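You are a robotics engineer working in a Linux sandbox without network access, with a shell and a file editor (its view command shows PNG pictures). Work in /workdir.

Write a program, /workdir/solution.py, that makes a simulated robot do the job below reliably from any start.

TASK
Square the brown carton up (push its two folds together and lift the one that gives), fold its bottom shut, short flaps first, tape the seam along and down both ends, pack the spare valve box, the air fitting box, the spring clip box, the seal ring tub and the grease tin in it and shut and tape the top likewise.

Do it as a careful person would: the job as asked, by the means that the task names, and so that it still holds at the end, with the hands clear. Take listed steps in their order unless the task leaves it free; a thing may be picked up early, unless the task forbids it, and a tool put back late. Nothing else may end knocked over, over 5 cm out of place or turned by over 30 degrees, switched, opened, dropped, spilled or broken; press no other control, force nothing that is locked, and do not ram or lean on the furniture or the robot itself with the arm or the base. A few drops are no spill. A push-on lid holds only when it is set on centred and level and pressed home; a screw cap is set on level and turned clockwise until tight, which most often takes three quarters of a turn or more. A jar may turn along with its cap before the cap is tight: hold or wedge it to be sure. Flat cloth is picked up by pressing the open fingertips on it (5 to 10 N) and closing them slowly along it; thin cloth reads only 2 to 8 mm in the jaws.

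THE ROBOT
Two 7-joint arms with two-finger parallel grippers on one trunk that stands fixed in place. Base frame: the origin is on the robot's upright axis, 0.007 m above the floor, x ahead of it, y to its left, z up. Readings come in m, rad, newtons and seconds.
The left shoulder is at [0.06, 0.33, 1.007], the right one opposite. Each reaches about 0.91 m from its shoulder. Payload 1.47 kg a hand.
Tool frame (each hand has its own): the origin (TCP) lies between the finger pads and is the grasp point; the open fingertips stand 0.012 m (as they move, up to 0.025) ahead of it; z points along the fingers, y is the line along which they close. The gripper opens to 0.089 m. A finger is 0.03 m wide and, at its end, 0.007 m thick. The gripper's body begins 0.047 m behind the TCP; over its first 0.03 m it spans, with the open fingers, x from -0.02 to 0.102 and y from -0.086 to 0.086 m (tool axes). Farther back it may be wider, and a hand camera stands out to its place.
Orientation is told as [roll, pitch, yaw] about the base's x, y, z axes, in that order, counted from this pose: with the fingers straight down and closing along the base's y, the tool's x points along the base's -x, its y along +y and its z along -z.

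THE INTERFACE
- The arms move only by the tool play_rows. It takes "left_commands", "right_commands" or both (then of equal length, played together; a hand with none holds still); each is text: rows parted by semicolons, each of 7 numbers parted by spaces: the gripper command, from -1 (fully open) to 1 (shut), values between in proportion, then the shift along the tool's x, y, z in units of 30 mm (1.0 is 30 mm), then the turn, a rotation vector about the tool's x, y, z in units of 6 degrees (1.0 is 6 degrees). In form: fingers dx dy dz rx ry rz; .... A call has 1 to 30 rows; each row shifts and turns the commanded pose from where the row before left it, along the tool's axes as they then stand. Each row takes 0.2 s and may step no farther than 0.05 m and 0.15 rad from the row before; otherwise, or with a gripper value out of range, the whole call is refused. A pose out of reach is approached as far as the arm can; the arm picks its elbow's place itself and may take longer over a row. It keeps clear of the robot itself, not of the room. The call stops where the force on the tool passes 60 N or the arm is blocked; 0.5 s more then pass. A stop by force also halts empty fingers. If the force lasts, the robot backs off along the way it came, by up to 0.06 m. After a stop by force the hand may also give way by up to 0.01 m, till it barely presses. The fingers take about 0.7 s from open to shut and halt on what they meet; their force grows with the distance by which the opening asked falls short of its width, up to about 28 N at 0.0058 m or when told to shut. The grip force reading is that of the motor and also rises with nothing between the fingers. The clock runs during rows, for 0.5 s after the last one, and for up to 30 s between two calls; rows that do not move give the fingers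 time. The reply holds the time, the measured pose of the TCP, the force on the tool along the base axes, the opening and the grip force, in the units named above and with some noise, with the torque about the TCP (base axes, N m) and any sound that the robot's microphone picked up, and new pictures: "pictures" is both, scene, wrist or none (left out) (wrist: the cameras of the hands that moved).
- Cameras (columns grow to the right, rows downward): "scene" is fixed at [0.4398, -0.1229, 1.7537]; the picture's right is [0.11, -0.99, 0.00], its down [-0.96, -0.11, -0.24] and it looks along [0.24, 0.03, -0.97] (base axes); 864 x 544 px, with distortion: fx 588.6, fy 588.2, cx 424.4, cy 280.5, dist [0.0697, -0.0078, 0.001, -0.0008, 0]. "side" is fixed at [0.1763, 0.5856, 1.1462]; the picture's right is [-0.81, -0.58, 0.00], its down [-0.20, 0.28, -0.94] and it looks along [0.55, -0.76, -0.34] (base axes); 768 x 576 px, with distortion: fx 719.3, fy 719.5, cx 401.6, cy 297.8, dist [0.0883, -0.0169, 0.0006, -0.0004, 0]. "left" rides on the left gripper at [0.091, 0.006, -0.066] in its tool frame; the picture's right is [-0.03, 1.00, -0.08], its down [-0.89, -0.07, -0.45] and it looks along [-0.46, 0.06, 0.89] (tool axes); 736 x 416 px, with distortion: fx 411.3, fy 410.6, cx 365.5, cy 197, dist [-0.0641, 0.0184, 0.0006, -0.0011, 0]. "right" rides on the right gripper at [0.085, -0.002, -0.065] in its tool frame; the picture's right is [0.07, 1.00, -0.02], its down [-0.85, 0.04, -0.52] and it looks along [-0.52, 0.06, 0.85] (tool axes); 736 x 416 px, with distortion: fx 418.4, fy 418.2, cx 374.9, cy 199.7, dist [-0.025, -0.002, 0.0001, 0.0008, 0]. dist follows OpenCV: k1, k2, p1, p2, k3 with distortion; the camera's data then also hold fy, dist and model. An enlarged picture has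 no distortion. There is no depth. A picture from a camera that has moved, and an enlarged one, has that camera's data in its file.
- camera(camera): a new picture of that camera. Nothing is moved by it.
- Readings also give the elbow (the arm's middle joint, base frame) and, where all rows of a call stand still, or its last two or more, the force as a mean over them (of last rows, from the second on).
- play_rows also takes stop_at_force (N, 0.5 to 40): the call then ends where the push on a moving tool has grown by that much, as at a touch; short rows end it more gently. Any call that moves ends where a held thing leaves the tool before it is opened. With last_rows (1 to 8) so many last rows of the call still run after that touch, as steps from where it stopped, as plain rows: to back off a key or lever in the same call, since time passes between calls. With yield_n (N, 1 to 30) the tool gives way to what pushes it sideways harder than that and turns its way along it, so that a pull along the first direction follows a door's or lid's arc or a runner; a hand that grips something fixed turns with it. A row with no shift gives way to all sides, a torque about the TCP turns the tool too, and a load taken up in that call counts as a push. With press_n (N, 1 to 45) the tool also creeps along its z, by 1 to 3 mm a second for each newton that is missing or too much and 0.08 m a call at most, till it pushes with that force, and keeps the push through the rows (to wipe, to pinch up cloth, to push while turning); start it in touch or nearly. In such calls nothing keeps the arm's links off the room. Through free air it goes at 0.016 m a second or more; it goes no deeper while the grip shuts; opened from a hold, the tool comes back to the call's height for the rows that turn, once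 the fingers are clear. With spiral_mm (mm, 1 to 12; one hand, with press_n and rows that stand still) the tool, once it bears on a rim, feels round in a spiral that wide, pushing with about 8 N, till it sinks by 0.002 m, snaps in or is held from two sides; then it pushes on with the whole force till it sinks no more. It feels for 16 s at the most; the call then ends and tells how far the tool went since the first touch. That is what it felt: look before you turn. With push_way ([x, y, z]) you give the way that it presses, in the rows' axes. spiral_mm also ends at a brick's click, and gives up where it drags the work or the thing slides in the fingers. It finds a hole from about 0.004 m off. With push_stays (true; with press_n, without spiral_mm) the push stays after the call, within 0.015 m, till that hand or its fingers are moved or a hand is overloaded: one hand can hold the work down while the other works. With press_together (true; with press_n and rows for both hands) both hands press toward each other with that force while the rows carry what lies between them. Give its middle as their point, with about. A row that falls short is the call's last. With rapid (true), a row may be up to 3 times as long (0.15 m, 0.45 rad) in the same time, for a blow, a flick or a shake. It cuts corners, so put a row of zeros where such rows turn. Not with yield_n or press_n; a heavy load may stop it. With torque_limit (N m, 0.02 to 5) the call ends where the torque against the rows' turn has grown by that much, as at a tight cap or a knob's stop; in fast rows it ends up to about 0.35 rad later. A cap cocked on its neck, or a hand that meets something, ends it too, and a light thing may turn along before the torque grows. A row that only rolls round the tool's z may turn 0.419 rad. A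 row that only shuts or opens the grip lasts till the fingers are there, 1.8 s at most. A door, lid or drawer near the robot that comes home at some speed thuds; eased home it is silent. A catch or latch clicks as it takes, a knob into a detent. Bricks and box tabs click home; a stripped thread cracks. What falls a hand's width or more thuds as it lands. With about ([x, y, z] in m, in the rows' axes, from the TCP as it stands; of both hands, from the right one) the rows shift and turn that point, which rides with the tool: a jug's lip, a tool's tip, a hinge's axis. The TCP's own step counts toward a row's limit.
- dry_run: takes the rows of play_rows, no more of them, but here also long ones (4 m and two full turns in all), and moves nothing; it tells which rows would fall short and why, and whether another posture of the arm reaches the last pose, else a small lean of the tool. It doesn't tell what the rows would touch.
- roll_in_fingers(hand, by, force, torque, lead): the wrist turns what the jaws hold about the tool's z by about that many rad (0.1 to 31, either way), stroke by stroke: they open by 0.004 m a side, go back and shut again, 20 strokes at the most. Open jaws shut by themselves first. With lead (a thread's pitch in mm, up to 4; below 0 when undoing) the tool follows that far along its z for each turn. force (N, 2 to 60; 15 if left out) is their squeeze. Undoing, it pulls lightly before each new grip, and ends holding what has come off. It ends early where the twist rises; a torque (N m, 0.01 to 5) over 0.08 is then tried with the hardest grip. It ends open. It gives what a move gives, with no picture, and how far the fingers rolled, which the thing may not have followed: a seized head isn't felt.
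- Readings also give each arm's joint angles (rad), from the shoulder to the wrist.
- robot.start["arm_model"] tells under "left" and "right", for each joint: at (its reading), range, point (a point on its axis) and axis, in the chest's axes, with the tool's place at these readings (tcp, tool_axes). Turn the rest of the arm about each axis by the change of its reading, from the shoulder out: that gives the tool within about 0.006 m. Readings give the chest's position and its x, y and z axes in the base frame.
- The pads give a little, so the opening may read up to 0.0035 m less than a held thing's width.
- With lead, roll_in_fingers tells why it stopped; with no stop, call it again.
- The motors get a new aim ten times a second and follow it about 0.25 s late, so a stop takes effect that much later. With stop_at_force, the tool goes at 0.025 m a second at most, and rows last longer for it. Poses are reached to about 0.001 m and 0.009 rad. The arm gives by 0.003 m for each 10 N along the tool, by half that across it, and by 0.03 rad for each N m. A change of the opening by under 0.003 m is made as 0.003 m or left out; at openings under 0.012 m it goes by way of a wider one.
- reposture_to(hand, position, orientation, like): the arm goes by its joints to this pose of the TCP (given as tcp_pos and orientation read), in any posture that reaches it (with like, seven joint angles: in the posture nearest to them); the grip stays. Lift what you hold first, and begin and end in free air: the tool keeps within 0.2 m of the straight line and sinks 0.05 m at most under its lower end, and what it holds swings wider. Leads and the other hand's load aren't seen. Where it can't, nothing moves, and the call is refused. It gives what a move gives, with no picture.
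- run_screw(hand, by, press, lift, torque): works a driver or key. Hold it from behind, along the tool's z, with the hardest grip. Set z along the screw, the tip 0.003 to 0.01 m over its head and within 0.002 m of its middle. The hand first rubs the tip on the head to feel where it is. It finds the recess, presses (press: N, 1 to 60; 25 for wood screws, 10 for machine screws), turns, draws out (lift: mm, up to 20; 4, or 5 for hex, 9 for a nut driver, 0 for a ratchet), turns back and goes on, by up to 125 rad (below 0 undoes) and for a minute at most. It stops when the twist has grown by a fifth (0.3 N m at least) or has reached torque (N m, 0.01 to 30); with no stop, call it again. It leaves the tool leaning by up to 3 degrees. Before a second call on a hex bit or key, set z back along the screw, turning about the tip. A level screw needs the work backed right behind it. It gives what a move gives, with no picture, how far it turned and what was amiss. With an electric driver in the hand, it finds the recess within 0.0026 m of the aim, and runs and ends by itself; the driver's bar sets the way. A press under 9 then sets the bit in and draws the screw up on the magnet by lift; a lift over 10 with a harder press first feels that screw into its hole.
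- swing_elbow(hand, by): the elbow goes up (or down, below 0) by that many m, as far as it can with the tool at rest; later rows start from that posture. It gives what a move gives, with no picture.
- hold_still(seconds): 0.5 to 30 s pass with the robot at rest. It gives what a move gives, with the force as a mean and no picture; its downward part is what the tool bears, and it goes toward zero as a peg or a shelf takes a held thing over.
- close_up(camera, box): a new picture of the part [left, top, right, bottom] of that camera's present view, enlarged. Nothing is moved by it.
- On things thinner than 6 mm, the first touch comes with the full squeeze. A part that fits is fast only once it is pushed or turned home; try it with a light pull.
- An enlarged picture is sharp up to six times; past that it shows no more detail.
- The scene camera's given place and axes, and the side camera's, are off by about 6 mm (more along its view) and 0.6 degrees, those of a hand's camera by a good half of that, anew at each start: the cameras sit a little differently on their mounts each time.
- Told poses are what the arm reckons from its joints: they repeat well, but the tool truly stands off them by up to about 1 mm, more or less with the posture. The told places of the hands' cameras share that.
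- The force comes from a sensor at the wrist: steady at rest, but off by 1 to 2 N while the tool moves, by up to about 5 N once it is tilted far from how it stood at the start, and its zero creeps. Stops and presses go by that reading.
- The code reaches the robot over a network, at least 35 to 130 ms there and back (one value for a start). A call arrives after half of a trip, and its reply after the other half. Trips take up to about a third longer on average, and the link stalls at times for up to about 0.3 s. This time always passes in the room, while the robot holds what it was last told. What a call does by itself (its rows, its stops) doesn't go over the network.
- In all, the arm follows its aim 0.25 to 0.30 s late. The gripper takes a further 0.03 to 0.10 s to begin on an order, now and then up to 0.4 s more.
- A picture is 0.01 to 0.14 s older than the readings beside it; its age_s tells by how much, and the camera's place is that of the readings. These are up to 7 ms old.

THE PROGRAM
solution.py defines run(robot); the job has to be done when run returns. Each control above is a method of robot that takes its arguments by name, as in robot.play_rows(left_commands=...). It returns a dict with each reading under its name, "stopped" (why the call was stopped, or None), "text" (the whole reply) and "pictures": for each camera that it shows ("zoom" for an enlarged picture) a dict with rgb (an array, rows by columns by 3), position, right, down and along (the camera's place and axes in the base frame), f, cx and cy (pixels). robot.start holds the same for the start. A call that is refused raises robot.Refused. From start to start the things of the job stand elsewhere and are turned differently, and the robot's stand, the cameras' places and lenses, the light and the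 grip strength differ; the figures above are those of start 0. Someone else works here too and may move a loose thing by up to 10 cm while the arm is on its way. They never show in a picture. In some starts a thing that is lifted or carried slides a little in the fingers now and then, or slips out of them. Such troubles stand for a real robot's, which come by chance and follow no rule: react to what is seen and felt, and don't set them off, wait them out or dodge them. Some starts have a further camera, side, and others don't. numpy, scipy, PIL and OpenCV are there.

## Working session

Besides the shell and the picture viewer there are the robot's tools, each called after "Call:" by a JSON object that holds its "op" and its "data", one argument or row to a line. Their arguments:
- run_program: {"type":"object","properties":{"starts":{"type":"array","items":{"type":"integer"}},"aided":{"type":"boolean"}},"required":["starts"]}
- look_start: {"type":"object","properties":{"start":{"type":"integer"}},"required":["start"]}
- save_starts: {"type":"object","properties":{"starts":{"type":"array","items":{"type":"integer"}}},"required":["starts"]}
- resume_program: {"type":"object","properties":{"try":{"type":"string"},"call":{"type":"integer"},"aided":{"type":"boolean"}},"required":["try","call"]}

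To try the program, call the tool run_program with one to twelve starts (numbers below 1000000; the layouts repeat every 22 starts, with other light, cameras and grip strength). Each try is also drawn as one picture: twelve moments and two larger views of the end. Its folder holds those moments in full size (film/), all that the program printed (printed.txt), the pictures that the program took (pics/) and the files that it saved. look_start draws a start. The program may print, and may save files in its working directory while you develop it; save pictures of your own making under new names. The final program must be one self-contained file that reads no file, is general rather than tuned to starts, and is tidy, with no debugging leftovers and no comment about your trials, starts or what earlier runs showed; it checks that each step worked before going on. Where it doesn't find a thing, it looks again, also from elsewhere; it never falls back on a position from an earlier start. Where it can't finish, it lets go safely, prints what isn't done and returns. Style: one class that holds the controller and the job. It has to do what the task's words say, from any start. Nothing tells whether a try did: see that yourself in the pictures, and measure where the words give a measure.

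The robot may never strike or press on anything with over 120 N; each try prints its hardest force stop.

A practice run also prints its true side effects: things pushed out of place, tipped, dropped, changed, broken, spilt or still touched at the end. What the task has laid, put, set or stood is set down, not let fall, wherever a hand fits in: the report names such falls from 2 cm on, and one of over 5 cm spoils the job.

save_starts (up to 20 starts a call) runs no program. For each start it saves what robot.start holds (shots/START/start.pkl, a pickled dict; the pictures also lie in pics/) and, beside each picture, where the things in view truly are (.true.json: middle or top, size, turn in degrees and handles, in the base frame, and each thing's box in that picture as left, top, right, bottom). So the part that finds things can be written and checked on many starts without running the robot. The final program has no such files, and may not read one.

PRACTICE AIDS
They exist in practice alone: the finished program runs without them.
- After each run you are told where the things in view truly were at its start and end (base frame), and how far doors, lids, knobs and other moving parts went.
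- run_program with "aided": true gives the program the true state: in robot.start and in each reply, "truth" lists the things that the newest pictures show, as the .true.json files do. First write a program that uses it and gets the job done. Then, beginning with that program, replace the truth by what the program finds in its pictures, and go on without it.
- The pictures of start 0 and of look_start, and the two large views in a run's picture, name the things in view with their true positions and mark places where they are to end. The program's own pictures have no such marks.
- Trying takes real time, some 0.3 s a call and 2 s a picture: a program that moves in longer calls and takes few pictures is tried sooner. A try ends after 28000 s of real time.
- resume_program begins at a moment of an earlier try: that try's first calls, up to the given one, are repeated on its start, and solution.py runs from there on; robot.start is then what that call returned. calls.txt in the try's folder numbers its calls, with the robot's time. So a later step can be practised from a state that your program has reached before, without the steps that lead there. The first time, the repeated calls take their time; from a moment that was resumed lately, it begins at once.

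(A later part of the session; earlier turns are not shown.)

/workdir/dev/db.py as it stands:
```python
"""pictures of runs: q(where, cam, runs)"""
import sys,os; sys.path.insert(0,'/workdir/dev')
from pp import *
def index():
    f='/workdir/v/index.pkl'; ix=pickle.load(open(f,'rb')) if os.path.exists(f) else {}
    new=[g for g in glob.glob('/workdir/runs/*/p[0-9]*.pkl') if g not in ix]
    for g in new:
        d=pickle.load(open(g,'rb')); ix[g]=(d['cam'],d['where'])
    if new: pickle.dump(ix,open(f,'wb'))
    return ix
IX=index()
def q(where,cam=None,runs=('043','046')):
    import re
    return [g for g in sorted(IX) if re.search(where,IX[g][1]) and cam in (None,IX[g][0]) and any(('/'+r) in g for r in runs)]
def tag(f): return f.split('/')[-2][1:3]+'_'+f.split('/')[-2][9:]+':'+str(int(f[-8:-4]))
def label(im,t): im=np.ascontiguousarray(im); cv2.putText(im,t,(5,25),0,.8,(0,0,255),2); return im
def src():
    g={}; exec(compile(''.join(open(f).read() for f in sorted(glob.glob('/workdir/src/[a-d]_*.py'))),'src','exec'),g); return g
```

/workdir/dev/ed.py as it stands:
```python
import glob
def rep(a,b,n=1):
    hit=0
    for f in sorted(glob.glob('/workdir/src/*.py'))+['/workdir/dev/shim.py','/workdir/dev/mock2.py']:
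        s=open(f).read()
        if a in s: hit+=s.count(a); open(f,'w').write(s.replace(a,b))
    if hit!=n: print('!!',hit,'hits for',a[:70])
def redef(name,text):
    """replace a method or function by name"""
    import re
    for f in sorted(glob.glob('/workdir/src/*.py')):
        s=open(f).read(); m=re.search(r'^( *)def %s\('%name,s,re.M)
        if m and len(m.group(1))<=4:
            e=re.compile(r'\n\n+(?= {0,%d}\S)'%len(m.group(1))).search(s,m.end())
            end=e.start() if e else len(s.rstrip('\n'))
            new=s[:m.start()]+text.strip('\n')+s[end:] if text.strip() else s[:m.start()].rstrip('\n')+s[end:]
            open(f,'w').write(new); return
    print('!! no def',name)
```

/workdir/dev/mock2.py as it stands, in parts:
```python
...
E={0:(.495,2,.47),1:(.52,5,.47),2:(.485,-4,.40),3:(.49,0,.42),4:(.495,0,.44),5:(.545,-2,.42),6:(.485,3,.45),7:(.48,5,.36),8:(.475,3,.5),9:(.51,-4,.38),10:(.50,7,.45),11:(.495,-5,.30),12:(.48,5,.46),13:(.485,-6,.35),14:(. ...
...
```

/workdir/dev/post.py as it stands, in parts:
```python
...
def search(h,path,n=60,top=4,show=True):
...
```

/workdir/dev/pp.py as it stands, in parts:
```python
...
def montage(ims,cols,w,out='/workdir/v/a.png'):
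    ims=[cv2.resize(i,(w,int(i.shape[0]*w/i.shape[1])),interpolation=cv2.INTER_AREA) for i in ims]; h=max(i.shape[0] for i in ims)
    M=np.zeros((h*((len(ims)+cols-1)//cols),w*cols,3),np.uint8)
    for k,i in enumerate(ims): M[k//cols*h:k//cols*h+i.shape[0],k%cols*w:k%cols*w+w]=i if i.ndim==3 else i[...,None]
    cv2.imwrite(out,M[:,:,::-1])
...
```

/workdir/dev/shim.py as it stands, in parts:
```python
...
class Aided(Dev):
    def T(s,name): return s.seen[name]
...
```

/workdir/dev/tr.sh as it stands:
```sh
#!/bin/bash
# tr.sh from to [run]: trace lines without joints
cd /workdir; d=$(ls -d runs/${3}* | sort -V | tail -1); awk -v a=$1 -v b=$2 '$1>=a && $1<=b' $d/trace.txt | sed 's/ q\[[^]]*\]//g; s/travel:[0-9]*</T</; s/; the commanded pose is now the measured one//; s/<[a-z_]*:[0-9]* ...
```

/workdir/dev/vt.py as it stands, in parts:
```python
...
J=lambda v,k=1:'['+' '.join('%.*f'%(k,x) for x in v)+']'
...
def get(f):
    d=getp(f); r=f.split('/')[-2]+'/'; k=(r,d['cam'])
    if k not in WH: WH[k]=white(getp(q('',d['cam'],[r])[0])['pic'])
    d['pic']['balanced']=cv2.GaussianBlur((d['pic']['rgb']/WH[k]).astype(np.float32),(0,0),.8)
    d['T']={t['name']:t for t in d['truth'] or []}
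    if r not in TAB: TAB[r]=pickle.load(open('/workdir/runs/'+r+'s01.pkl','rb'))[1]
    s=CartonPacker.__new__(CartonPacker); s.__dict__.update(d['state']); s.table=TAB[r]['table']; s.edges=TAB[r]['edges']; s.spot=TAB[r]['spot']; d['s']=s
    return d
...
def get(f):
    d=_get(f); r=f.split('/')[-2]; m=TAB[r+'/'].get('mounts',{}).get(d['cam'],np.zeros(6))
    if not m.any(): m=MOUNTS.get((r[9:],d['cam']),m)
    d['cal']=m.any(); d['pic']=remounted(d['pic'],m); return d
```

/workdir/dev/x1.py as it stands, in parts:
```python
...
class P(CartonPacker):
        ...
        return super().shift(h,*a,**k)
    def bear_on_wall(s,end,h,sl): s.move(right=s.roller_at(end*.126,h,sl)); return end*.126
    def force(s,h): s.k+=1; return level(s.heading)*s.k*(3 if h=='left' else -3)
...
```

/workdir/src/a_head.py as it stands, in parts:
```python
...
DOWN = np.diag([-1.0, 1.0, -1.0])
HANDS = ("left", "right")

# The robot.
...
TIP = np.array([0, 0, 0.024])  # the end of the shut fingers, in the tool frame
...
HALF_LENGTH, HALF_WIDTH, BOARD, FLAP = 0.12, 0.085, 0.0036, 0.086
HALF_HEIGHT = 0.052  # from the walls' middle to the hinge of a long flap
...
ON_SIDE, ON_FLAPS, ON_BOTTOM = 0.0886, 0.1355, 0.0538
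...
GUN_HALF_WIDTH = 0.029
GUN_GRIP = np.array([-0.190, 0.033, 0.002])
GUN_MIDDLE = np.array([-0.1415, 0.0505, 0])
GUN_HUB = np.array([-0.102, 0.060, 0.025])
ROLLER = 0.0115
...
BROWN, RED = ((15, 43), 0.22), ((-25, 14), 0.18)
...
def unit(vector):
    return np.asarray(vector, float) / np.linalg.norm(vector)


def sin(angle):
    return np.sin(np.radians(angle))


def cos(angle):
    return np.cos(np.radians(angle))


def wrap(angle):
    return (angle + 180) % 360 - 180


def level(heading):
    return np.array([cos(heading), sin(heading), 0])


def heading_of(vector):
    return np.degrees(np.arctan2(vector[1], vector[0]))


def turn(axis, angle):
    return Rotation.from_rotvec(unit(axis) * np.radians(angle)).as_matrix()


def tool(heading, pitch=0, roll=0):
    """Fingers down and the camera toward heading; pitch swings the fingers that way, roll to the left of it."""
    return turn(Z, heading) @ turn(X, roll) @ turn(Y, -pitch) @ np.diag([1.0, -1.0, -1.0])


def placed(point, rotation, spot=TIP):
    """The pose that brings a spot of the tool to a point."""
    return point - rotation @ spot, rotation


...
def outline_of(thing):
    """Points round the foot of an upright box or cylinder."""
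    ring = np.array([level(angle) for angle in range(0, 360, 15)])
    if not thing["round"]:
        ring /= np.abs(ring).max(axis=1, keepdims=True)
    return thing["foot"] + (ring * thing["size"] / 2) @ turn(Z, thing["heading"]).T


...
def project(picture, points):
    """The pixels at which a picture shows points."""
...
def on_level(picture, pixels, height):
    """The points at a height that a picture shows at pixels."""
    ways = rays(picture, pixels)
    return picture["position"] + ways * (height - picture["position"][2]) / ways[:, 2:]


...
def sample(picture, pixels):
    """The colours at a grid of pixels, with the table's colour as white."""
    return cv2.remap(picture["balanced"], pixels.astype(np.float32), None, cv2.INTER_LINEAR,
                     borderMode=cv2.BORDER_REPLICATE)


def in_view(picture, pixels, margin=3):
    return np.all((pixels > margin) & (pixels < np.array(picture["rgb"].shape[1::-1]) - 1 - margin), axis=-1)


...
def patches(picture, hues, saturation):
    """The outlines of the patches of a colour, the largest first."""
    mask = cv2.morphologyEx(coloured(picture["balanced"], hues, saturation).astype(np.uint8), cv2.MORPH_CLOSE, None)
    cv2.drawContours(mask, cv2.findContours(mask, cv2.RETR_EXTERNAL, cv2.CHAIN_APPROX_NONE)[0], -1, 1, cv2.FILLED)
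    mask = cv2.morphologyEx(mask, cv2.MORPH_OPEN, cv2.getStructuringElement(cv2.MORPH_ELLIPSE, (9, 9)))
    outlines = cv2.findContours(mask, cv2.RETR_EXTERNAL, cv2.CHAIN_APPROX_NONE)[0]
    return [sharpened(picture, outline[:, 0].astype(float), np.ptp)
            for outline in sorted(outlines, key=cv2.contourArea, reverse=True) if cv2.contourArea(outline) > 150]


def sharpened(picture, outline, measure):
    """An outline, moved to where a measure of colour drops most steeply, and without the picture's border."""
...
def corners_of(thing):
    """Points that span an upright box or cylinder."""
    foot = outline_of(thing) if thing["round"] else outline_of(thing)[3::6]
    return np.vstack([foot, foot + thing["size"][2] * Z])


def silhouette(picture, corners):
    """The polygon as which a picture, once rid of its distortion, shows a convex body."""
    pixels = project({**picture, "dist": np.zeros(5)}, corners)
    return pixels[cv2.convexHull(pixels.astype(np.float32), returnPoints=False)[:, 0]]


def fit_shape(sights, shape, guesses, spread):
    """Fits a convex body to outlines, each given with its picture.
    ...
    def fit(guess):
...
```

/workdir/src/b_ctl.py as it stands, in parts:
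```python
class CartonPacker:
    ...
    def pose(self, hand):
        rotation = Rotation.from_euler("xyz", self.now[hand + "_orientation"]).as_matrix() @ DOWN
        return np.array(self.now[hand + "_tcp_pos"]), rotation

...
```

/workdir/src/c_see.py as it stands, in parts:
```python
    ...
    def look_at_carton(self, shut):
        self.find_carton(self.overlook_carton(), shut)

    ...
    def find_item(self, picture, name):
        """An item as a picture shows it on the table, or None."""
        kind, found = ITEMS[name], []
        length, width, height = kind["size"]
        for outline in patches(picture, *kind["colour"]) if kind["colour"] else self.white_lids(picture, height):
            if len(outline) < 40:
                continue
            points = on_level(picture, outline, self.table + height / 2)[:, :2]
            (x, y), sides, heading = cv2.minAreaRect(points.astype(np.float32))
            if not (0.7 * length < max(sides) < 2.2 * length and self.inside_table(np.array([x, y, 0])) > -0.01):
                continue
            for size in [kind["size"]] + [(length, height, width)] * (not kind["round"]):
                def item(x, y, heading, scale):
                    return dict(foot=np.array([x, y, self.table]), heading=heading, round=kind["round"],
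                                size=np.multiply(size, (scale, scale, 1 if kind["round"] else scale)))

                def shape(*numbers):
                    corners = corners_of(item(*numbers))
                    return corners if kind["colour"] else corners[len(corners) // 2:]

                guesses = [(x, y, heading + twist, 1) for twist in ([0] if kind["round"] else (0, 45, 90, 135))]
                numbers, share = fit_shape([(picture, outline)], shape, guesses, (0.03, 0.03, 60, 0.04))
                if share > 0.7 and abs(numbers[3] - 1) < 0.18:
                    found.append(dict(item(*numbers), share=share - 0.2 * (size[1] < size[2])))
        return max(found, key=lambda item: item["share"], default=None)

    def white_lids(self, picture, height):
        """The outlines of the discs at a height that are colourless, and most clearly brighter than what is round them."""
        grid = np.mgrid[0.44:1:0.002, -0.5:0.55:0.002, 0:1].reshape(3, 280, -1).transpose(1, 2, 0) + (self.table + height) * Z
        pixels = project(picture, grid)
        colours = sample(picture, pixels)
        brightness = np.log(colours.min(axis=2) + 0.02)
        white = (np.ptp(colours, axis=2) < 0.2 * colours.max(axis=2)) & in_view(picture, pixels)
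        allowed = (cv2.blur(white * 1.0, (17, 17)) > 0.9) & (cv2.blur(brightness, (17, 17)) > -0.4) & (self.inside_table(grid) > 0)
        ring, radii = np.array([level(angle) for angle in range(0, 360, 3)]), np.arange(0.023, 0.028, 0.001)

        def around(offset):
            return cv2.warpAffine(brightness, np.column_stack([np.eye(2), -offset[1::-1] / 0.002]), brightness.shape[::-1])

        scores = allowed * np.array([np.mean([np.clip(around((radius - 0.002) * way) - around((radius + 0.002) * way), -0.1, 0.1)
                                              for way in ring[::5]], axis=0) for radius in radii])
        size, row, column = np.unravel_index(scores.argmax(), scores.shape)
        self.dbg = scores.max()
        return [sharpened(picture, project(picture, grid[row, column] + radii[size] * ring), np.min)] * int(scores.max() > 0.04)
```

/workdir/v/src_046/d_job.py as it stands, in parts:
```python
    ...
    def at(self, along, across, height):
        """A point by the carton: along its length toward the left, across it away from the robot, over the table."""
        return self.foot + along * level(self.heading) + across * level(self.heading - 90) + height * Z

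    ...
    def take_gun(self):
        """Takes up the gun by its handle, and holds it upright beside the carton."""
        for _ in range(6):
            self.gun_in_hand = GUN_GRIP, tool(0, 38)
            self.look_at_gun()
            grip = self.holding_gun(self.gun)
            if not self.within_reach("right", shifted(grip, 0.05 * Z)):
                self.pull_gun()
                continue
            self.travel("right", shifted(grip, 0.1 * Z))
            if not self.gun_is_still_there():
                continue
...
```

```bash
cd /workdir && python3 - <<'E'
import sys; sys.path.insert(0,'dev')
from ed import *
rep("scores.max() > 0.04)","scores.max() > 0.075)")
open('src/c_see.py','a').write('''
    def fit_carton(self, pictures, shape, guesses, spread, least_share):
        """Fits a shape of the carton to what is brown in the pictures; it is sought about the largest patch too."""
        sights = [(picture, patches(picture, *BROWN)) for picture in pictures]
        if not sights[0][1]:
            return None
        numbers, share = fit_shape([(picture, np.vstack(outlines)[::2]) for picture, outlines in sights if outlines],
                                   shape, guesses(sights[0][1][0].mean(axis=0)), spread)
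        self.dbg = share, shape(*numbers)
        if share < least_share:
            return None
        self.foot, self.heading = np.array([*numbers[:2], self.table]), numbers[2]
        return numbers[3]

    def find_sleeve(self, *pictures):
        """Finds the carton while it lies on a long wall; returns the angle by which it is open, or None."""
        def shape(x, y, heading, angle):
            rise = 2 * HALF_WIDTH * np.array([-cos(angle), 0, sin(angle)]) + BOARD * Z
            foot = np.array([(along * (HALF_LENGTH + BOARD * sin(angle) - 0.001), across * ON_FLAPS, BOARD)
                             for along in (1, -1) for across in (1, -1)])
            return [x, y, self.table] + np.vstack([foot, foot + rise]) @ turn(Z, heading).T

        def guesses(pixel):
            return [(*(on_level(pictures[0], pixel, self.table + 2 * HALF_WIDTH * sin(angle))[0]
                       + HALF_WIDTH * cos(angle) * level(heading))[:2], heading, angle)
                    for heading in (65, 90, 115) for angle in (2, 35, 85)]

        return self.fit_carton(pictures, shape, guesses, (0.05, 0.05, 30, 30), 0.55)

    def find_carton(self, picture, shut, least_share=0.55):
        """Finds the carton while it stands; returns by how much it is out of square, or None."""
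        height = self.middle + (HALF_HEIGHT + BOARD / 2 if shut else ON_FLAPS - 0.001)

        def shape(x, y, heading, shear, splay):
            foot = np.array([along * (HALF_LENGTH + BOARD) * X + across * (HALF_WIDTH + BOARD) * level(90 + shear)
                             for along in (1, -1) for across in (1, -1)])
            return [x, y, self.table] + np.vstack([foot, foot * (1 + splay) + height * Z]) @ turn(Z, heading).T

        def guesses(pixel):
            x, y, _ = on_level(picture, pixel, self.table + height)[0]
            return [(*self.foot[:2], self.heading, 0, 0)] + [(x, y, self.heading + twist, 0, 0) for twist in (-40, 0, 40)]

        return self.fit_carton([picture], shape, guesses, (0.05, 0.05, 30, 0.5 if shut else 10, 0.02), least_share)
''')
E
cd dev; cat > t9.py <<'E'
from vt import *
from multiprocessing import Pool
def one(f):
    d=get(f); s=d['s']; p=d['pic']; w=d['where']; t0=time.time(); T=d['T']
    if 'sleeve' in w or 'bearings' in w:
        a=s.find_sleeve(p); t=T['brown carton']; ta=[x['now'] for k,x in s.seen.items() if k.endswith('left wall')] if 0 else []
        ta=[x['now'] if 'back' not in k else 180-x['now'] for k,x in T.items() if k.endswith(' wall')]
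        kind='flat' if (a or 0)<14 else 'half' if a<60 else 'square'; e=None if a is None else [*(s.foot-t['centre'])[:2]*1e3,wrap(s.heading-t['yaw']-180),a-ta[0] if ta else a]
    else:
        shut='tape_seam' in w or 'turn_across' in w; kind='seam' if 'at_seam' in w else 'shut' if shut else 'open%d'%(s.middle>.1)
        a=s.find_carton(p,shut,.3); t=T['brown carton inside']; e=None if a is None else [*(s.foot-t['top'])[:2]*1e3,wrap(2*(s.heading-t['yaw']))/2,a]
    return f,kind,d['cal'],e,s.dbg[0],time.time()-t0
if __name__=='__main__':
    cv2.setNumThreads(1)
    R=Pool(2).map(one,q('bearings|overlook|at_seam','right',sys.argv[1:]))
    for k in sorted({r[1] for r in R}):
        v=[r for r in R if r[1]==k]; E=np.array([r[3] for r in v if r[3]])
        print(k,len(v),'t%.1f'%np.mean([r[5] for r in v]),'share',J(np.percentile([r[4] for r in v],[0,10,50]),2),'min',J(E.min(0)),'max',J(E.max(0)),'missed',[tag(r[0]) for r in v if not r[3]])
        print('   cal:',' '.join(J(r[3]) for r in v if r[2] and r[3])[:330])
E
time OMP_NUM_THREADS=1 python3 t9.py 043 046 047
```

```text
flat 93 t0.5 share [0.71 0.88 0.92] min [-2.7 -7.3 -0.5 -2.2] max [8.4 4.6 0.7 4.2] missed []
   cal: [1.1 0.4 0.3 3.4] [2.7 1.3 0.4 3.2] [2.2 1.3 0.4 3.0] [2.5 1.5 0.3 3.2] [2.4 1.5 0.3 3.0] [2.5 1.3 0.3 2.9] [2.5 0.6 0.4 2.9] [3.4 0.5 0.3 3.1] [3.5 1.1 0.3 3.2] [2.8 0.6 0.4 3.0] [1.1 0.4 0.3 3.3] [2.7 0.8 0.4 2.9] [2.5 -0.8 -0.2 3.3] [-2.4 1.0 0.5 2.5] [-0.6 -0.2 0.5 2.2] [-0.3 1.6 -0.2 2.5] [-0.9 0.8 -0.2 2.2] [-2.3 1.9 0.3 4
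half 15 t0.4 share [0.68 0.72 0.88] min [-1.0 -6.1 -0.6 -2.0] max [7.4 8.1 0.8 3.2] missed []
   cal: [2.0 -0.9 -0.3 2.1] [-1.0 0.3 -0.2 1.4]
open0 36 t0.2 share [0.83 0.85 0.86] min [0.5 -4.6 -0.5 0.0] max [7.9 2.7 0.6 2.3] missed []
   cal: [3.0 -2.3 0.4 0.5] [3.0 -0.4 -0.1 0.8] [2.6 -1.2 -0.1 0.9] [0.8 -2.2 0.1 0.8] [1.1 -1.1 0.3 1.1] [1.7 -1.0 0.3 1.1]
open1 30 t0.2 share [0.76 0.80 0.84] min [-0.9 -8.2 -0.6 -7.0] max [11.9 6.3 1.4 0.6] missed []
   cal: [1.4 -2.0 -0.4 -1.0] [6.5 -4.2 0.1 -4.3] [-0.9 -1.6 -0.3 -0.9] [7.2 -5.1 0.1 -6.0]
seam 14 t0.3 share [0.32 0.33 0.40] min [-1.3 -52.1 -88.8 -2.2] max [15.2 4.8 89.5 1.0] missed []
   cal: [3.8 1.0 0.6 -0.8] [2.1 -1.9 -0.2 0.1] [-0.9 -2.4 -0.4 -1.0] [13.0 -51.3 -88.8 -0.9]
shut 35 t0.2 share [0.90 0.92 0.94] min [-0.2 -4.9 -0.5 -2.0] max [8.6 2.8 0.8 1.1] missed []
   cal: [2.8 -0.9 -0.5 -0.6] [2.1 -2.1 -0.3 -0.6] [2.8 -1.9 -0.3 0.3] [1.1 -1.3 0.1 -1.1] [-0.2 -2.4 0.2 -1.0] [0.6 -0.8 0.3 0.8]
square 15 t0.4 share [0.72 0.75 0.79] min [-1.4 -1.4 -0.2 -18.1] max [15.5 57.1 0.4 -0.0] missed []
   cal: [2.7 -1.4 -0.1 -0.0] [2.0 9.4 0.3 -3.3]
real	0m45.305s
user	1m15.602s
sys	0m0.443s
```

```bash
cd /workdir; grep -h "in hand" runs/04[036]*/log.txt | sed 's/  in hand//' | paste - - - | cut -c1-200; cd dev; python3 - <<'E'
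from vt import *
ims=[]
for f in q('still_there','right',['046_start13','046_start20'])[::2]:
    d=get(f); s=d['s']; p=d['pic']; t=d['T']['red tape gun']; print(t)
    o,G=s.gun
    for z in (.025,.014):
        grid=np.mgrid[.13:-.02:-.0005,-.31:.03:.0005,0:1][...,0].transpose(1,2,0)[...,[1,0,2]]+z*Z
        im=np.clip(sample(p,project(p,o+grid@G.T))*200,0,255).astype(np.uint8); im[::20,::20]=(0,255,255); im[260,::4]=im[::4,620]=(0,0,255); ims.append(im)
montage(ims,2,680)
E
```

```text
 [-191.5 32.6 -0.0] [0.1 -43.6 0.3]	 [-192.0 32.8 -0.7] [0.2 -44.9 0.5]	 [-190.4 33.4 2.3] [-0.1 -38.1 -0.4]
 [-190.2 33.6 3.1] [0.0 -38.1 0.1]	 [-192.4 31.9 -0.0] [0.0 -41.8 0.1]	 [-191.4 33.9 2.7] [-0.1 -38.1 -0.3]
 [-191.1 34.3 3.3] [0.2 -37.5 0.5]	 [-192.8 32.4 -2.0] [0.1 -44.8 0.3]	 [-193.8 32.1 -1.5] [-0.1 -45.2 -0.1]
 [-190.2 33.1 1.7] [0.1 -37.8 0.3]	 [-192.1 33.5 2.7] [-0.2 -38.0 -0.5]	 [-189.6 33.1 2.9] [-0.0 -37.7 -0.1]
 [-192.8 33.4 0.1] [0.0 -46.1 0.1]	 [-191.8 33.2 -0.4] [0.3 -45.1 0.8]	 [-190.2 33.3 2.5] [0.2 -38.7 0.7]
 [-190.3 33.7 0.9] [0.2 -37.6 0.5]	 [-190.3 33.8 2.7] [-0.2 -37.9 -0.5]	 [-190.6 33.8 2.6] [-0.1 -38.0 -0.2]
 [-192.4 32.2 0.0] [-0.1 -37.8 -0.3]	 [-192.2 31.4 1.4] [0.1 -37.9 0.2]	 [-190.5 32.9 2.6] [0.2 -40.8 0.6]
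 [-190.6 32.7 0.9] [0.1 -41.1 0.3]	 [-191.4 32.8 2.3] [-0.2 -38.1 -0.6]	 [-189.4 32.1 1.4] [0.0 -38.4 0.0]
 [-190.6 34.1 3.1] [-0.0 -38.2 -0.0]	 [-189.7 33.9 1.5] [0.2 -39.1 0.5]	
{'name': 'red tape gun', 'centre': [0.656, -0.687, 0.789], 'size': [0.307, 0.125, 0.058], 'yaw': -29.0, 'tilt': 0, 'foot_top_z': [0.76, 0.818], 'handles': [[0.565, -0.658, 0.789]]}
{'name': 'red tape gun', 'centre': [0.785, -0.566, 0.779], 'size': [0.307, 0.125, 0.058], 'yaw': -7.0, 'tilt': 0, 'foot_top_z': [0.75, 0.808], 'handles': [[0.69, -0.572, 0.779]]}
```

View /workdir/v/a.png

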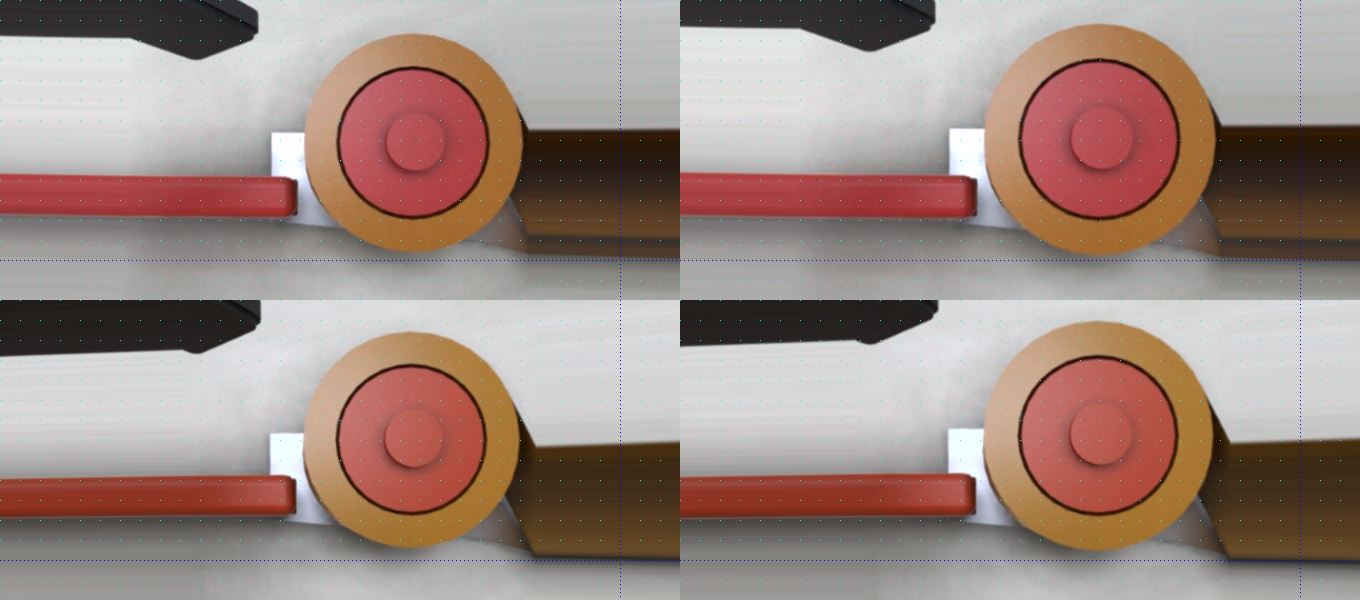

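```bash
cd /workdir && python3 - <<'E'
import sys; sys.path.insert(0,'dev')
from ed import *
rep("GUN_HUB = np.array([-0.102, 0.060, 0.025])","GUN_HUB, HUB_RADIUS = np.array([-0.1035, 0.0595, 0.029]), 0.0352\nGUN_HANDLE, HANDLE_SIZE = np.array([-0.229, 0.033, 0]), (0.132, 0.02, 0.028)")
rep('''def silhouette(picture''','''def ring(count):
    return np.array([level(angle) for angle in np.arange(count) * 360 / count])


def spread_of(picture, outline, height):
    """The middle, the length and width, and the heading of the rectangle round an outline at a height."""
    middle, sides, heading = cv2.minAreaRect(on_level(picture, outline, height)[:, :2].astype(np.float32))
    return middle, sorted(sides, reverse=True), heading + 90 * (sides[0] < sides[1])


def silhouette(picture''')
rep('''    ring = np.array([level(angle) for angle in range(0, 360, 15)])
    if not thing["round"]:
        ring /= np.abs(ring).max(axis=1, keepdims=True)
    return thing["foot"] + (ring * thing["size"] / 2) @ turn(Z, thing["heading"]).T''','''    points = RING if thing["round"] else RING / np.abs(RING).max(axis=1, keepdims=True)
    return thing["foot"] + (points * thing["size"] / 2) @ turn(Z, thing["heading"]).T''')
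redef('ring','')
rep('HANDS = ("left", "right")\n','RING = np.array([(np.cos(angle), np.sin(angle), 0) for angle in np.arange(48) * np.pi / 24])\nHANDS = ("left", "right")\n')
rep("outline_of(thing)[3::6]","outline_of(thing)[6::12]")
rep("ring, radii = np.array([level(angle) for angle in range(0, 360, 3)]), np.arange","radii = np.arange")
rep("for way in ring[::5]]","for way in RING[::2]]"); rep("radii[size] * ring)","radii[size] * RING)")
rep('''            if len(outline) < 40:
                continue
            points = on_level(picture, outline, self.table + height / 2)[:, :2]
            (x, y), sides, heading = cv2.minAreaRect(points.astype(np.float32))
            if not (0.7 * length < max(sides) <''','''            (x, y), sides, heading = spread_of(picture, outline, self.table + height / 2)
            if not (0.7 * length < sides[0] <''')
rep('''    return [sharpened(picture, outline[:, 0].astype(float), np.ptp)
            for outline in sorted(outlines, key=cv2.contourArea, reverse=True) if cv2.contourArea(outline) > 150]''','''    return [sharpened(picture, outline[:, 0].astype(float), np.ptp)
            for outline in sorted(outlines, key=cv2.contourArea, reverse=True) if in_view(picture, outline).sum() > 45]''')
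open('src/c_see.py','a').write('''
    def find_gun(self, picture):
        """The pose of the tape gun on the table, by its red hub and its red handle, or None."""
        middle, hubs, handles = self.table + GUN_HALF_WIDTH, [], []

        def hub(x, y):
            return [x, y, middle + GUN_HUB[2]] + HUB_RADIUS * RING

        def handle(x, y, heading):
            return corners_of(dict(foot=[x, y, middle - HANDLE_SIZE[2] / 2], heading=heading, size=HANDLE_SIZE, round=False))

        for outline in patches(picture, *RED):
            place, (length, width), heading = spread_of(picture, outline, middle + 0.02)
            if 0.06 < length < 0.16 and width < 0.6 * length:
                handles.append(fit_shape([(picture, outline)], handle, [(*place, heading)], (0.05, 0.05, 30)))
            elif 0.06 < length < 0.09:
                hubs.append(fit_shape([(picture, outline)], hub, [place], (0.05, 0.05)))
        self.dbg = hubs, handles
        for (centre, share), ((x, y, heading), _) in itertools.product(hubs, handles):
            for axes in (turn(Z, heading + twist) @ turn(X, flip) for twist in (0, 180) for flip in (0, 180)):
                origin = np.append(centre - (axes @ GUN_HUB)[:2], middle)
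                if share > 0.4 and np.linalg.norm(origin + axes @ GUN_HANDLE - [x, y, middle]) < 0.02:
                    return origin, axes
        return None

    def find_gun_in_hand(self, picture):
        """Finds how the gun has slid and sagged in the fingers, by its hub; returns whether that was seen."""
        position, rotation = self.pose("right")

        def grip(x, y, z, sag):
            return placed(GUN_GRIP + [x, y, z] + tool(0, GUN_PITCH) @ TIP, tool(0, GUN_PITCH + sag))

        def hub(*numbers):
            place, axes = grip(*numbers)
            return position + (GUN_HUB + HUB_RADIUS * RING - place) @ axes @ rotation.T

        fits = [fit_shape([(picture, outline)], hub, [(0, 0, 0, 4)], (0.005, 0.002, 0.0003, 5))
                for outline in patches(picture, *RED)[:2]]
        numbers, share = max(fits, key=lambda fit: fit[1], default=(None, 0))
        self.dbg = numbers, share
        if share > 0.2:
            self.gun_in_hand = grip(*numbers)
        return share > 0.2
''')
rep("GUN_GRIP = np.array([-0.190, 0.033, 0.002])","GUN_GRIP, GUN_PITCH = np.array([-0.190, 0.033, 0.002]), 38")
rep("GUN_GRIP, tool(0, 38)","GUN_GRIP, tool(0, GUN_PITCH)")
E
cd dev; cat > t10.py <<'E'
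from vt import *
def true(d,held):
    t=d['T'].get('red tape gun')
    if not t: return
    C=np.array(t['centre']); u=unit(np.array(t['handles'][0])-C); z=unit(np.cross(u,d['pose']['right'][1][:,1])) if held else Z
    x=turn(z,-np.degrees(np.arctan2(-17.5,-93.4)))@u; G=Rotation.from_matrix(np.column_stack([x,np.cross(z,x),z])).as_matrix(); return C-G@GUN_MIDDLE,G
if __name__=='__main__':
  miss=[];E=[];n=0
  for f in q('look_at_gun|still_there|bearings','right',sys.argv[1:]):
    d=get(f); s=d['s']; g=s.find_gun(d['pic']); t=true(d,0); n+=1
    if 'find_gun' in d['where']: continue
    if not g: miss.append(tag(f))
    elif t and 'still' in d['where']:
        e=[*(t[1].T@(g[0]+g[1]@GUN_GRIP-t[0]-t[1]@GUN_GRIP))[:2]*1e3,wrap(heading_of(g[1][:,0])-heading_of(t[1][:,0])),s.dbg[0][0][1]]; E.append(e)
        if d['cal']: print(tag(f),J(e),end=' ')
  print('\n',n,'missed',miss,np.mean(E,0),np.std(E,0))
  for f in q('in_hand','right',sys.argv[1:]):
    d=get(f); s=d['s']
    if not d['cal']: continue
    s.pose=lambda h:d['pose'][h]; ok=s.find_gun_in_hand(d['pic']); r,G=true(d,1); p,R=d['pose']['right']; a,A=s.gun_in_hand
    print(tag(f),J(s.dbg[0]*[1e3,1e3,1e3,1]),'%.2f'%s.dbg[1],'roller err',J(G.T@(p-R@A.T@a-r)*1e3),'true sag %.1f'%(-Rotation.from_matrix(G.T@R@tool(0).T).as_rotvec(degrees=True)[1]-38))
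E
python3 t10.py 043 046 047
```

```text
 114 missed ['43_1:138', '43_1:357', '43_14:152', '43_14:359', '43_17:141', '43_2:161', '43_2:369', '43_3:152', '43_3:360', '43_8:152', '43_9:152', '43_9:360', '46_11:167', '46_11:379', '46_13:165', '46_13:377', '46_14:172', '46_14:383', '46_17:136', '46_17:381', '46_20:137', '46_20:349', '46_7:133', '46_7:355'] [-0.51 -2.39  0.36  0.98] [0.14 0.22 0.13 0.  ]
46_13:169 [1.8 1.1 0.3 -0.5] 0.48 roller err [-2.2 -0.2 2.4] true sag 0.1
46_13:173 [2.5 0.9 1.0 0.1] 0.47 roller err [-2.3 1.8 1.5] true sag 0.7
46_13:381 [0.9 0.9 0.0 -1.6] 0.46 roller err [-1.3 -1.5 4.1] true sag -0.0
46_13:385 [2.0 0.3 0.2 -0.5] 0.46 roller err [-2.1 2.1 -1.0] true sag -0.4
46_20:141 [2.4 -0.6 2.4 1.3] 0.48 roller err [-2.1 2.4 -4.9] true sag -0.0
46_20:145 [3.4 1.7 1.1 3.5] 0.39 roller err [-2.5 0.2 -1.7] true sag 2.8
46_20:353 [2.5 -0.8 1.0 0.9] 0.48 roller err [-2.6 -0.9 -4.4] true sag -0.1
46_20:357 [2.5 1.0 1.4 2.8] 0.39 roller err [-2.0 -0.2 -1.0] true sag 3.1
```

```bash
cd /workdir && python3 - <<'E'
import sys; sys.path.insert(0,'dev')
from ed import *
rep("np.array([-0.1035, 0.0595, 0.029]), 0.0352","np.array([-0.102, 0.0595, 0.028]), 0.0352")
rep("if 0.06 < length < 0.16 and width < 0.6 * length:","if 0.04 < length < 0.16 and width < 0.6 * length:")
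rep('''                if share > 0.4 and np.linalg.norm(origin + axes @ GUN_HANDLE - [x, y, middle]) < 0.02:''',
'''                if share > 0.4 and np.all(np.abs(([x, y, middle] - origin) @ axes - GUN_HANDLE) < (0.08, 0.015, 1)):''')
E
cd dev; python3 t10.py 043 046 047; python3 - <<'E'
from vt import *
ims=[]
for f in q('overlook_carton.*look_at_carton.*tape_seam','right',['043','046']):
    d=get(f); s=d['s']; p=d['pic']; s.find_carton(p,True)
    g=np.mgrid[-.045:.045:.0007,.13:-.13:-.0007].transpose(1,2,0)
    P=s.at(g[...,1:],g[...,:1],s.middle+HALF_HEIGHT+BOARD/2); row=[sample(p,project(p,P))]
    ends=[x for x in q('look_at_ends',None,[f.split('/')[-2]+'/']) if 0<int(x[-8:-4])-int(f[-8:-4])<12]
    for e,x in zip((1,-1),ends):
        pe=get(x)['pic']; g=np.mgrid[-.045:.045:.0007,-.004:.085:.0007].transpose(1,2,0)
        im=sample(pe,project(pe,s.at(e*(HALF_LENGTH+BOARD),g[...,:1],s.middle+HALF_HEIGHT+BOARD/2-g[...,1:]))); im*=.6/np.median(im)
        row=[im[:,::-1]]+row if e==1 else row+[im]
    if len(row)==1: row=[0*row[0][:,:128],row[0],0*row[0][:,:128]]
    ims.append(label(np.clip(np.hstack(row)*220,0,255).astype(np.uint8),tag(f)))
montage(ims,3,628)
E
```

```text
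46_13:165 [-2.9 -0.8 -0.3 0.9] 46_13:377 [-3.1 -2.0 0.4 1.0] 46_20:137 [-3.6 -0.2 0.3 1.0] 46_20:349 [-3.1 -0.6 0.8 1.0] 
 114 missed [] [-1.83 -1.3   0.35  0.83] [2.02 1.99 0.34 0.17]
46_13:169 [2.8 1.1 -0.2 -1.0] 0.48 roller err [-3.4 -0.3 4.5] true sag 0.1
46_13:173 [3.7 0.9 0.5 -0.3] 0.47 roller err [-3.6 1.8 3.2] true sag 0.7
46_13:381 [2.1 0.8 -0.5 -2.0] 0.46 roller err [-2.6 -1.4 5.9] true sag -0.0
46_13:385 [3.1 0.3 -0.3 -1.0] 0.47 roller err [-3.4 2.1 1.0] true sag -0.4
46_20:141 [3.7 -0.7 1.6 1.1] 0.48 roller err [-3.5 2.4 -3.5] true sag -0.0
46_20:145 [4.3 1.5 1.1 2.9] 0.40 roller err [-3.5 0.4 0.2] true sag 2.8
46_20:353 [3.8 -0.8 0.2 0.7] 0.48 roller err [-4.0 -0.9 -3.0] true sag -0.1
46_20:357 [3.5 0.7 1.4 2.2] 0.41 roller err [-3.1 0.1 0.8] true sag 3.1
```

View /workdir/v/a.png

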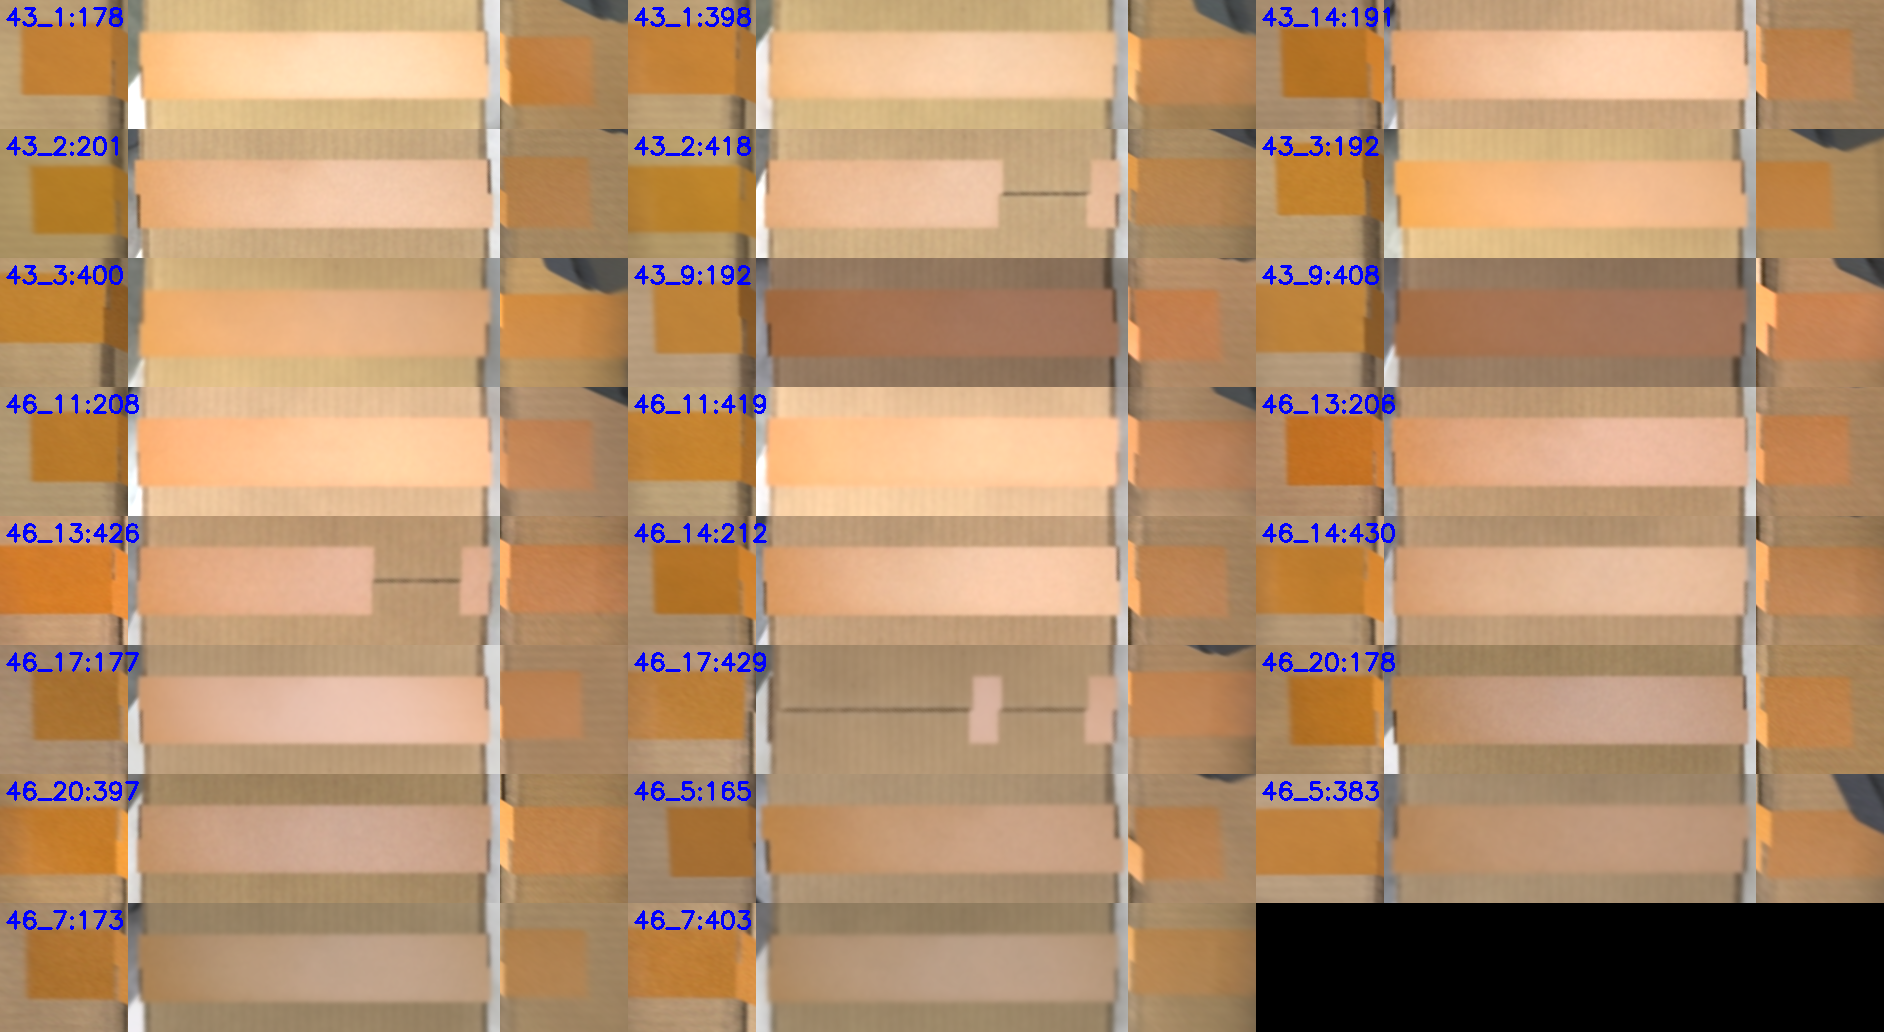

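```bash
cd /workdir && python3 - <<'E'
import sys; sys.path.insert(0,'dev')
from ed import *
rep("np.array([-0.102, 0.0595, 0.028]), 0.0352","np.array([-0.105, 0.0595, 0.029]), 0.0352")
import glob,re
for r in sorted(glob.glob('runs/04[36]*')):
    out=[]
    L=open(r+'/trace.txt').read().split('\n')
    for i,l in enumerate(L):
        if ' bear_on_wall' in l and ' bear_on_wall' not in L[i-1] and ' roll:' not in L[i-1]:
            F=lambda l,h='r':re.search(r' %s p\[[^]]*\] F\[([^]]*)\]'%h,l)
            z0=float(F(l).group(1).split()[2]); rs=[x for x in L[i:i+16] if ' roll:' in x][:2]
            out.append('z0 %.1f '%z0+' '.join('dz %.1f (l %s)'%(float(F(x).group(1).split()[2])-z0,F(x,'l').group(1).split()[2] if F(x,'l') else '-') for x in rs))
    print(r[5:],' | '.join(out))
E
dev/tr.sh 388 412 046_start17
```

```text
043_start1 z0 -5.1 dz 0.5 (l -) dz 7.7 (l -) | z0 -4.3 dz 0.7 (l -) dz 3.1 (l -)
043_start13 
043_start14 z0 -4.1 dz -0.2 (l -) dz 8.7 (l -) | z0 -4.0 dz 3.1 (l -) dz 4.7 (l -)
043_start17 z0 -3.3 
043_start19 
043_start2 z0 -3.9 dz 0.5 (l -) dz 7.1 (l -) | z0 -3.5 dz 3.0 (l -) dz 3.0 (l -)
043_start3 z0 -4.5 dz 0.5 (l -) dz 7.9 (l -) | z0 -4.3 dz 2.4 (l -) dz 5.4 (l -)
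043_start5 
043_start8 z0 -4.3 
043_start9 z0 -3.9 dz -0.1 (l -) dz 7.3 (l -) | z0 -3.9 dz 1.0 (l -) dz 7.5 (l -)
046_start11 z0 -4.1 dz -1.1 (l 19.6) dz 7.2 (l 18.7) | z0 -4.4 dz 1.4 (l 18.5) dz 4.3 (l 17.9)
046_start13 z0 -3.9 dz 0.5 (l 19.9) dz 7.9 (l 19.7) | z0 -3.5 dz 3.2 (l 19.2) dz 2.3 (l 19.3)
046_start14 z0 -3.9 dz -0.8 (l 19.9) dz 7.9 (l 19.8) | z0 -4.1 dz 1.5 (l 20.2) dz 7.0 (l 19.6)
046_start17 z0 -3.5 dz 1.5 (l 20.4) dz 6.9 (l 20.4) | z0 -3.6 dz 4.3 (l 20.3) dz -0.1 (l 20.0)
046_start20 z0 -3.4 dz -0.7 (l 20.0) dz 8.1 (l 19.5) | z0 -3.8 dz 1.6 (l 21.4) dz 6.8 (l 21.4)
046_start5 z0 -3.9 dz -0.2 (l 20.8) dz 7.2 (l 20.2) | z0 -4.5 dz 1.1 (l 21.2) dz 7.7 (l 20.0)
046_start7 z0 -4.8 dz 0.6 (l 20.6) dz 11.4 (l 20.1) | z0 -4.5 dz 1.9 (l 18.9) dz 4.1 (l 18.5)
046_start8 
388 778 T l p[604 -12 881] F[-2.1 3.7 19.8] o0.0/22 r p[739 -254 1074] F[-0.9 0.3 -3.7] o22.0/28 
389 778 measure_gun_in_hand:1156 
390 779 hold_seam:881<tape_seam:990 l p[604 -12 881] F[-2.3 3.8 19.8] o0.0/22 
391 781 tape_seam:992 l p[604 -12 881] F[-2.2 3.2 19.7] o0.0/22 r p[813 -135 1004] F[-0.4 0.0 -3.2] o22.0/28 
392 782 bear_on_wall:970<tape_seam:993 l p[604 -12 881] F[-2.5 3.7 20.1] o0.0/22 r p[797 -126 1006] F[-0.4 0.4 -3.6] o22.0/28 
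393 784 bear_on_wall:974<tape_seam:993 l p[604 -12 881] F[-2.5 3.7 20.3] o0.0/22 r p[790 -122 1005] F[-0.7 0.2 -3.5] o22.0/28 
394 784 bear_on_wall:974<tape_seam:993 l p[604 -12 881] F[-2.0 3.4 19.8] o0.0/22 r p[784 -118 1006] F[2.4 -1.4 -3.4] o22.0/28 
395 785 bear_on_wall:974<tape_seam:993 l p[604 -12 881] F[-2.7 3.9 20.3] o0.0/22 r p[781 -117 1007] F[3.6 -1.8 -3.9] o22.0/28 heard: rip
396 786 bear_on_wall:974<tape_seam:993 l p[604 -12 881] F[-2.6 3.6 20.3] o0.0/22 r p[779 -116 1007] F[4.9 -1.8 -3.6] o22.0/28 
397 788 roll:983<tape_seam:994 l p[604 -12 881] F[-2.6 3.6 20.3] o0.0/22 r p[763 -106 1053] F[2.2 -1.0 0.7] o22.0/28 heard: rip, rip
398 792 roll:983<tape_seam:995 l p[604 -12 881] F[-2.2 3.5 20.0] o0.0/22 r p[670 -52 1062] F[-1.0 0.1 -3.7] o22.0/28 
399 795 tape_seam:1001 l p[683 144 931] F[0.5 -0.1 -0.2] o0.0/22 
400 803 roll:983<tape_seam:1002 r p[478 61 1028] F[-0.5 0.5 -3.7] o22.0/28 heard: snap, rip, snap
401 804 roll:983<tape_seam:1002 r p[466 69 1023] F[-0.8 0.6 -3.9] o22.0/28 
402 806 tape_seam:1003 l p[682 -15 906] F[0.3 -0.1 -0.1] o0.0/22 
403 808 tape_seam:1004 l p[684 -16 886] F[-4.8 3.2 20.2] o0.0/22 
404 810 roll:983<tape_seam:1005 l p[684 -16 886] F[-4.7 3.5 20.3] o0.0/22 r p[437 86 1024] F[-0.8 0.3 -3.8] o22.0/28 
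405 812 bear_on_wall:970<tape_seam:1006 l p[684 -16 886] F[-4.8 3.2 20.3] o0.0/22 r p[432 89 1000] F[-0.9 0.5 -3.8] o22.0/28 
406 812 bear_on_wall:974<tape_seam:1006 l p[684 -16 886] F[-4.4 2.9 20.3] o0.0/22 r p[438 84 1000] F[-2.3 1.4 -3.5] o22.0/28 
407 814 bear_on_wall:974<tape_seam:1006 l p[684 -16 886] F[-1.5 1.1 19.0] o0.0/22 r p[443 82 999] F[-4.6 2.5 -3.2] o22.0/28 heard: rip
408 814 bear_on_wall:974<tape_seam:1006 l p[685 -17 886] F[-0.4 0.4 18.7] o0.0/22 r p[445 82 999] F[-6.3 3.4 -3.1] o22.4/28 
409 817 roll:983<tape_seam:1008 l p[685 -17 886] F[-0.4 0.2 18.5] o0.0/22 r p[445 82 956] F[-5.3 3.2 -2.9] o22.4/28 heard: rip
410 818 roll:983<tape_seam:1012 l p[685 -17 886] F[-0.2 0.8 19.0] o0.0/22 r p[455 76 966] F[-4.0 2.7 -3.6] o22.4/27 heard: snap, rip, snap, rip
411 822 tape_seam:1013 l p[683 134 981] F[0.4 -0.2 -0.3] o0.0/22 r p[467 35 1131] F[-0.8 0.6 -3.5] o22.4/28 heard: snap
412 REFUSED it found no way there; nothing moved [-0.32035098549447616, -0.41035954341607017, 0.007969150225969779, 2.4990534759954652, -0.05832406177154148, 0.35582433037985883, 0.08386652078964232]
```

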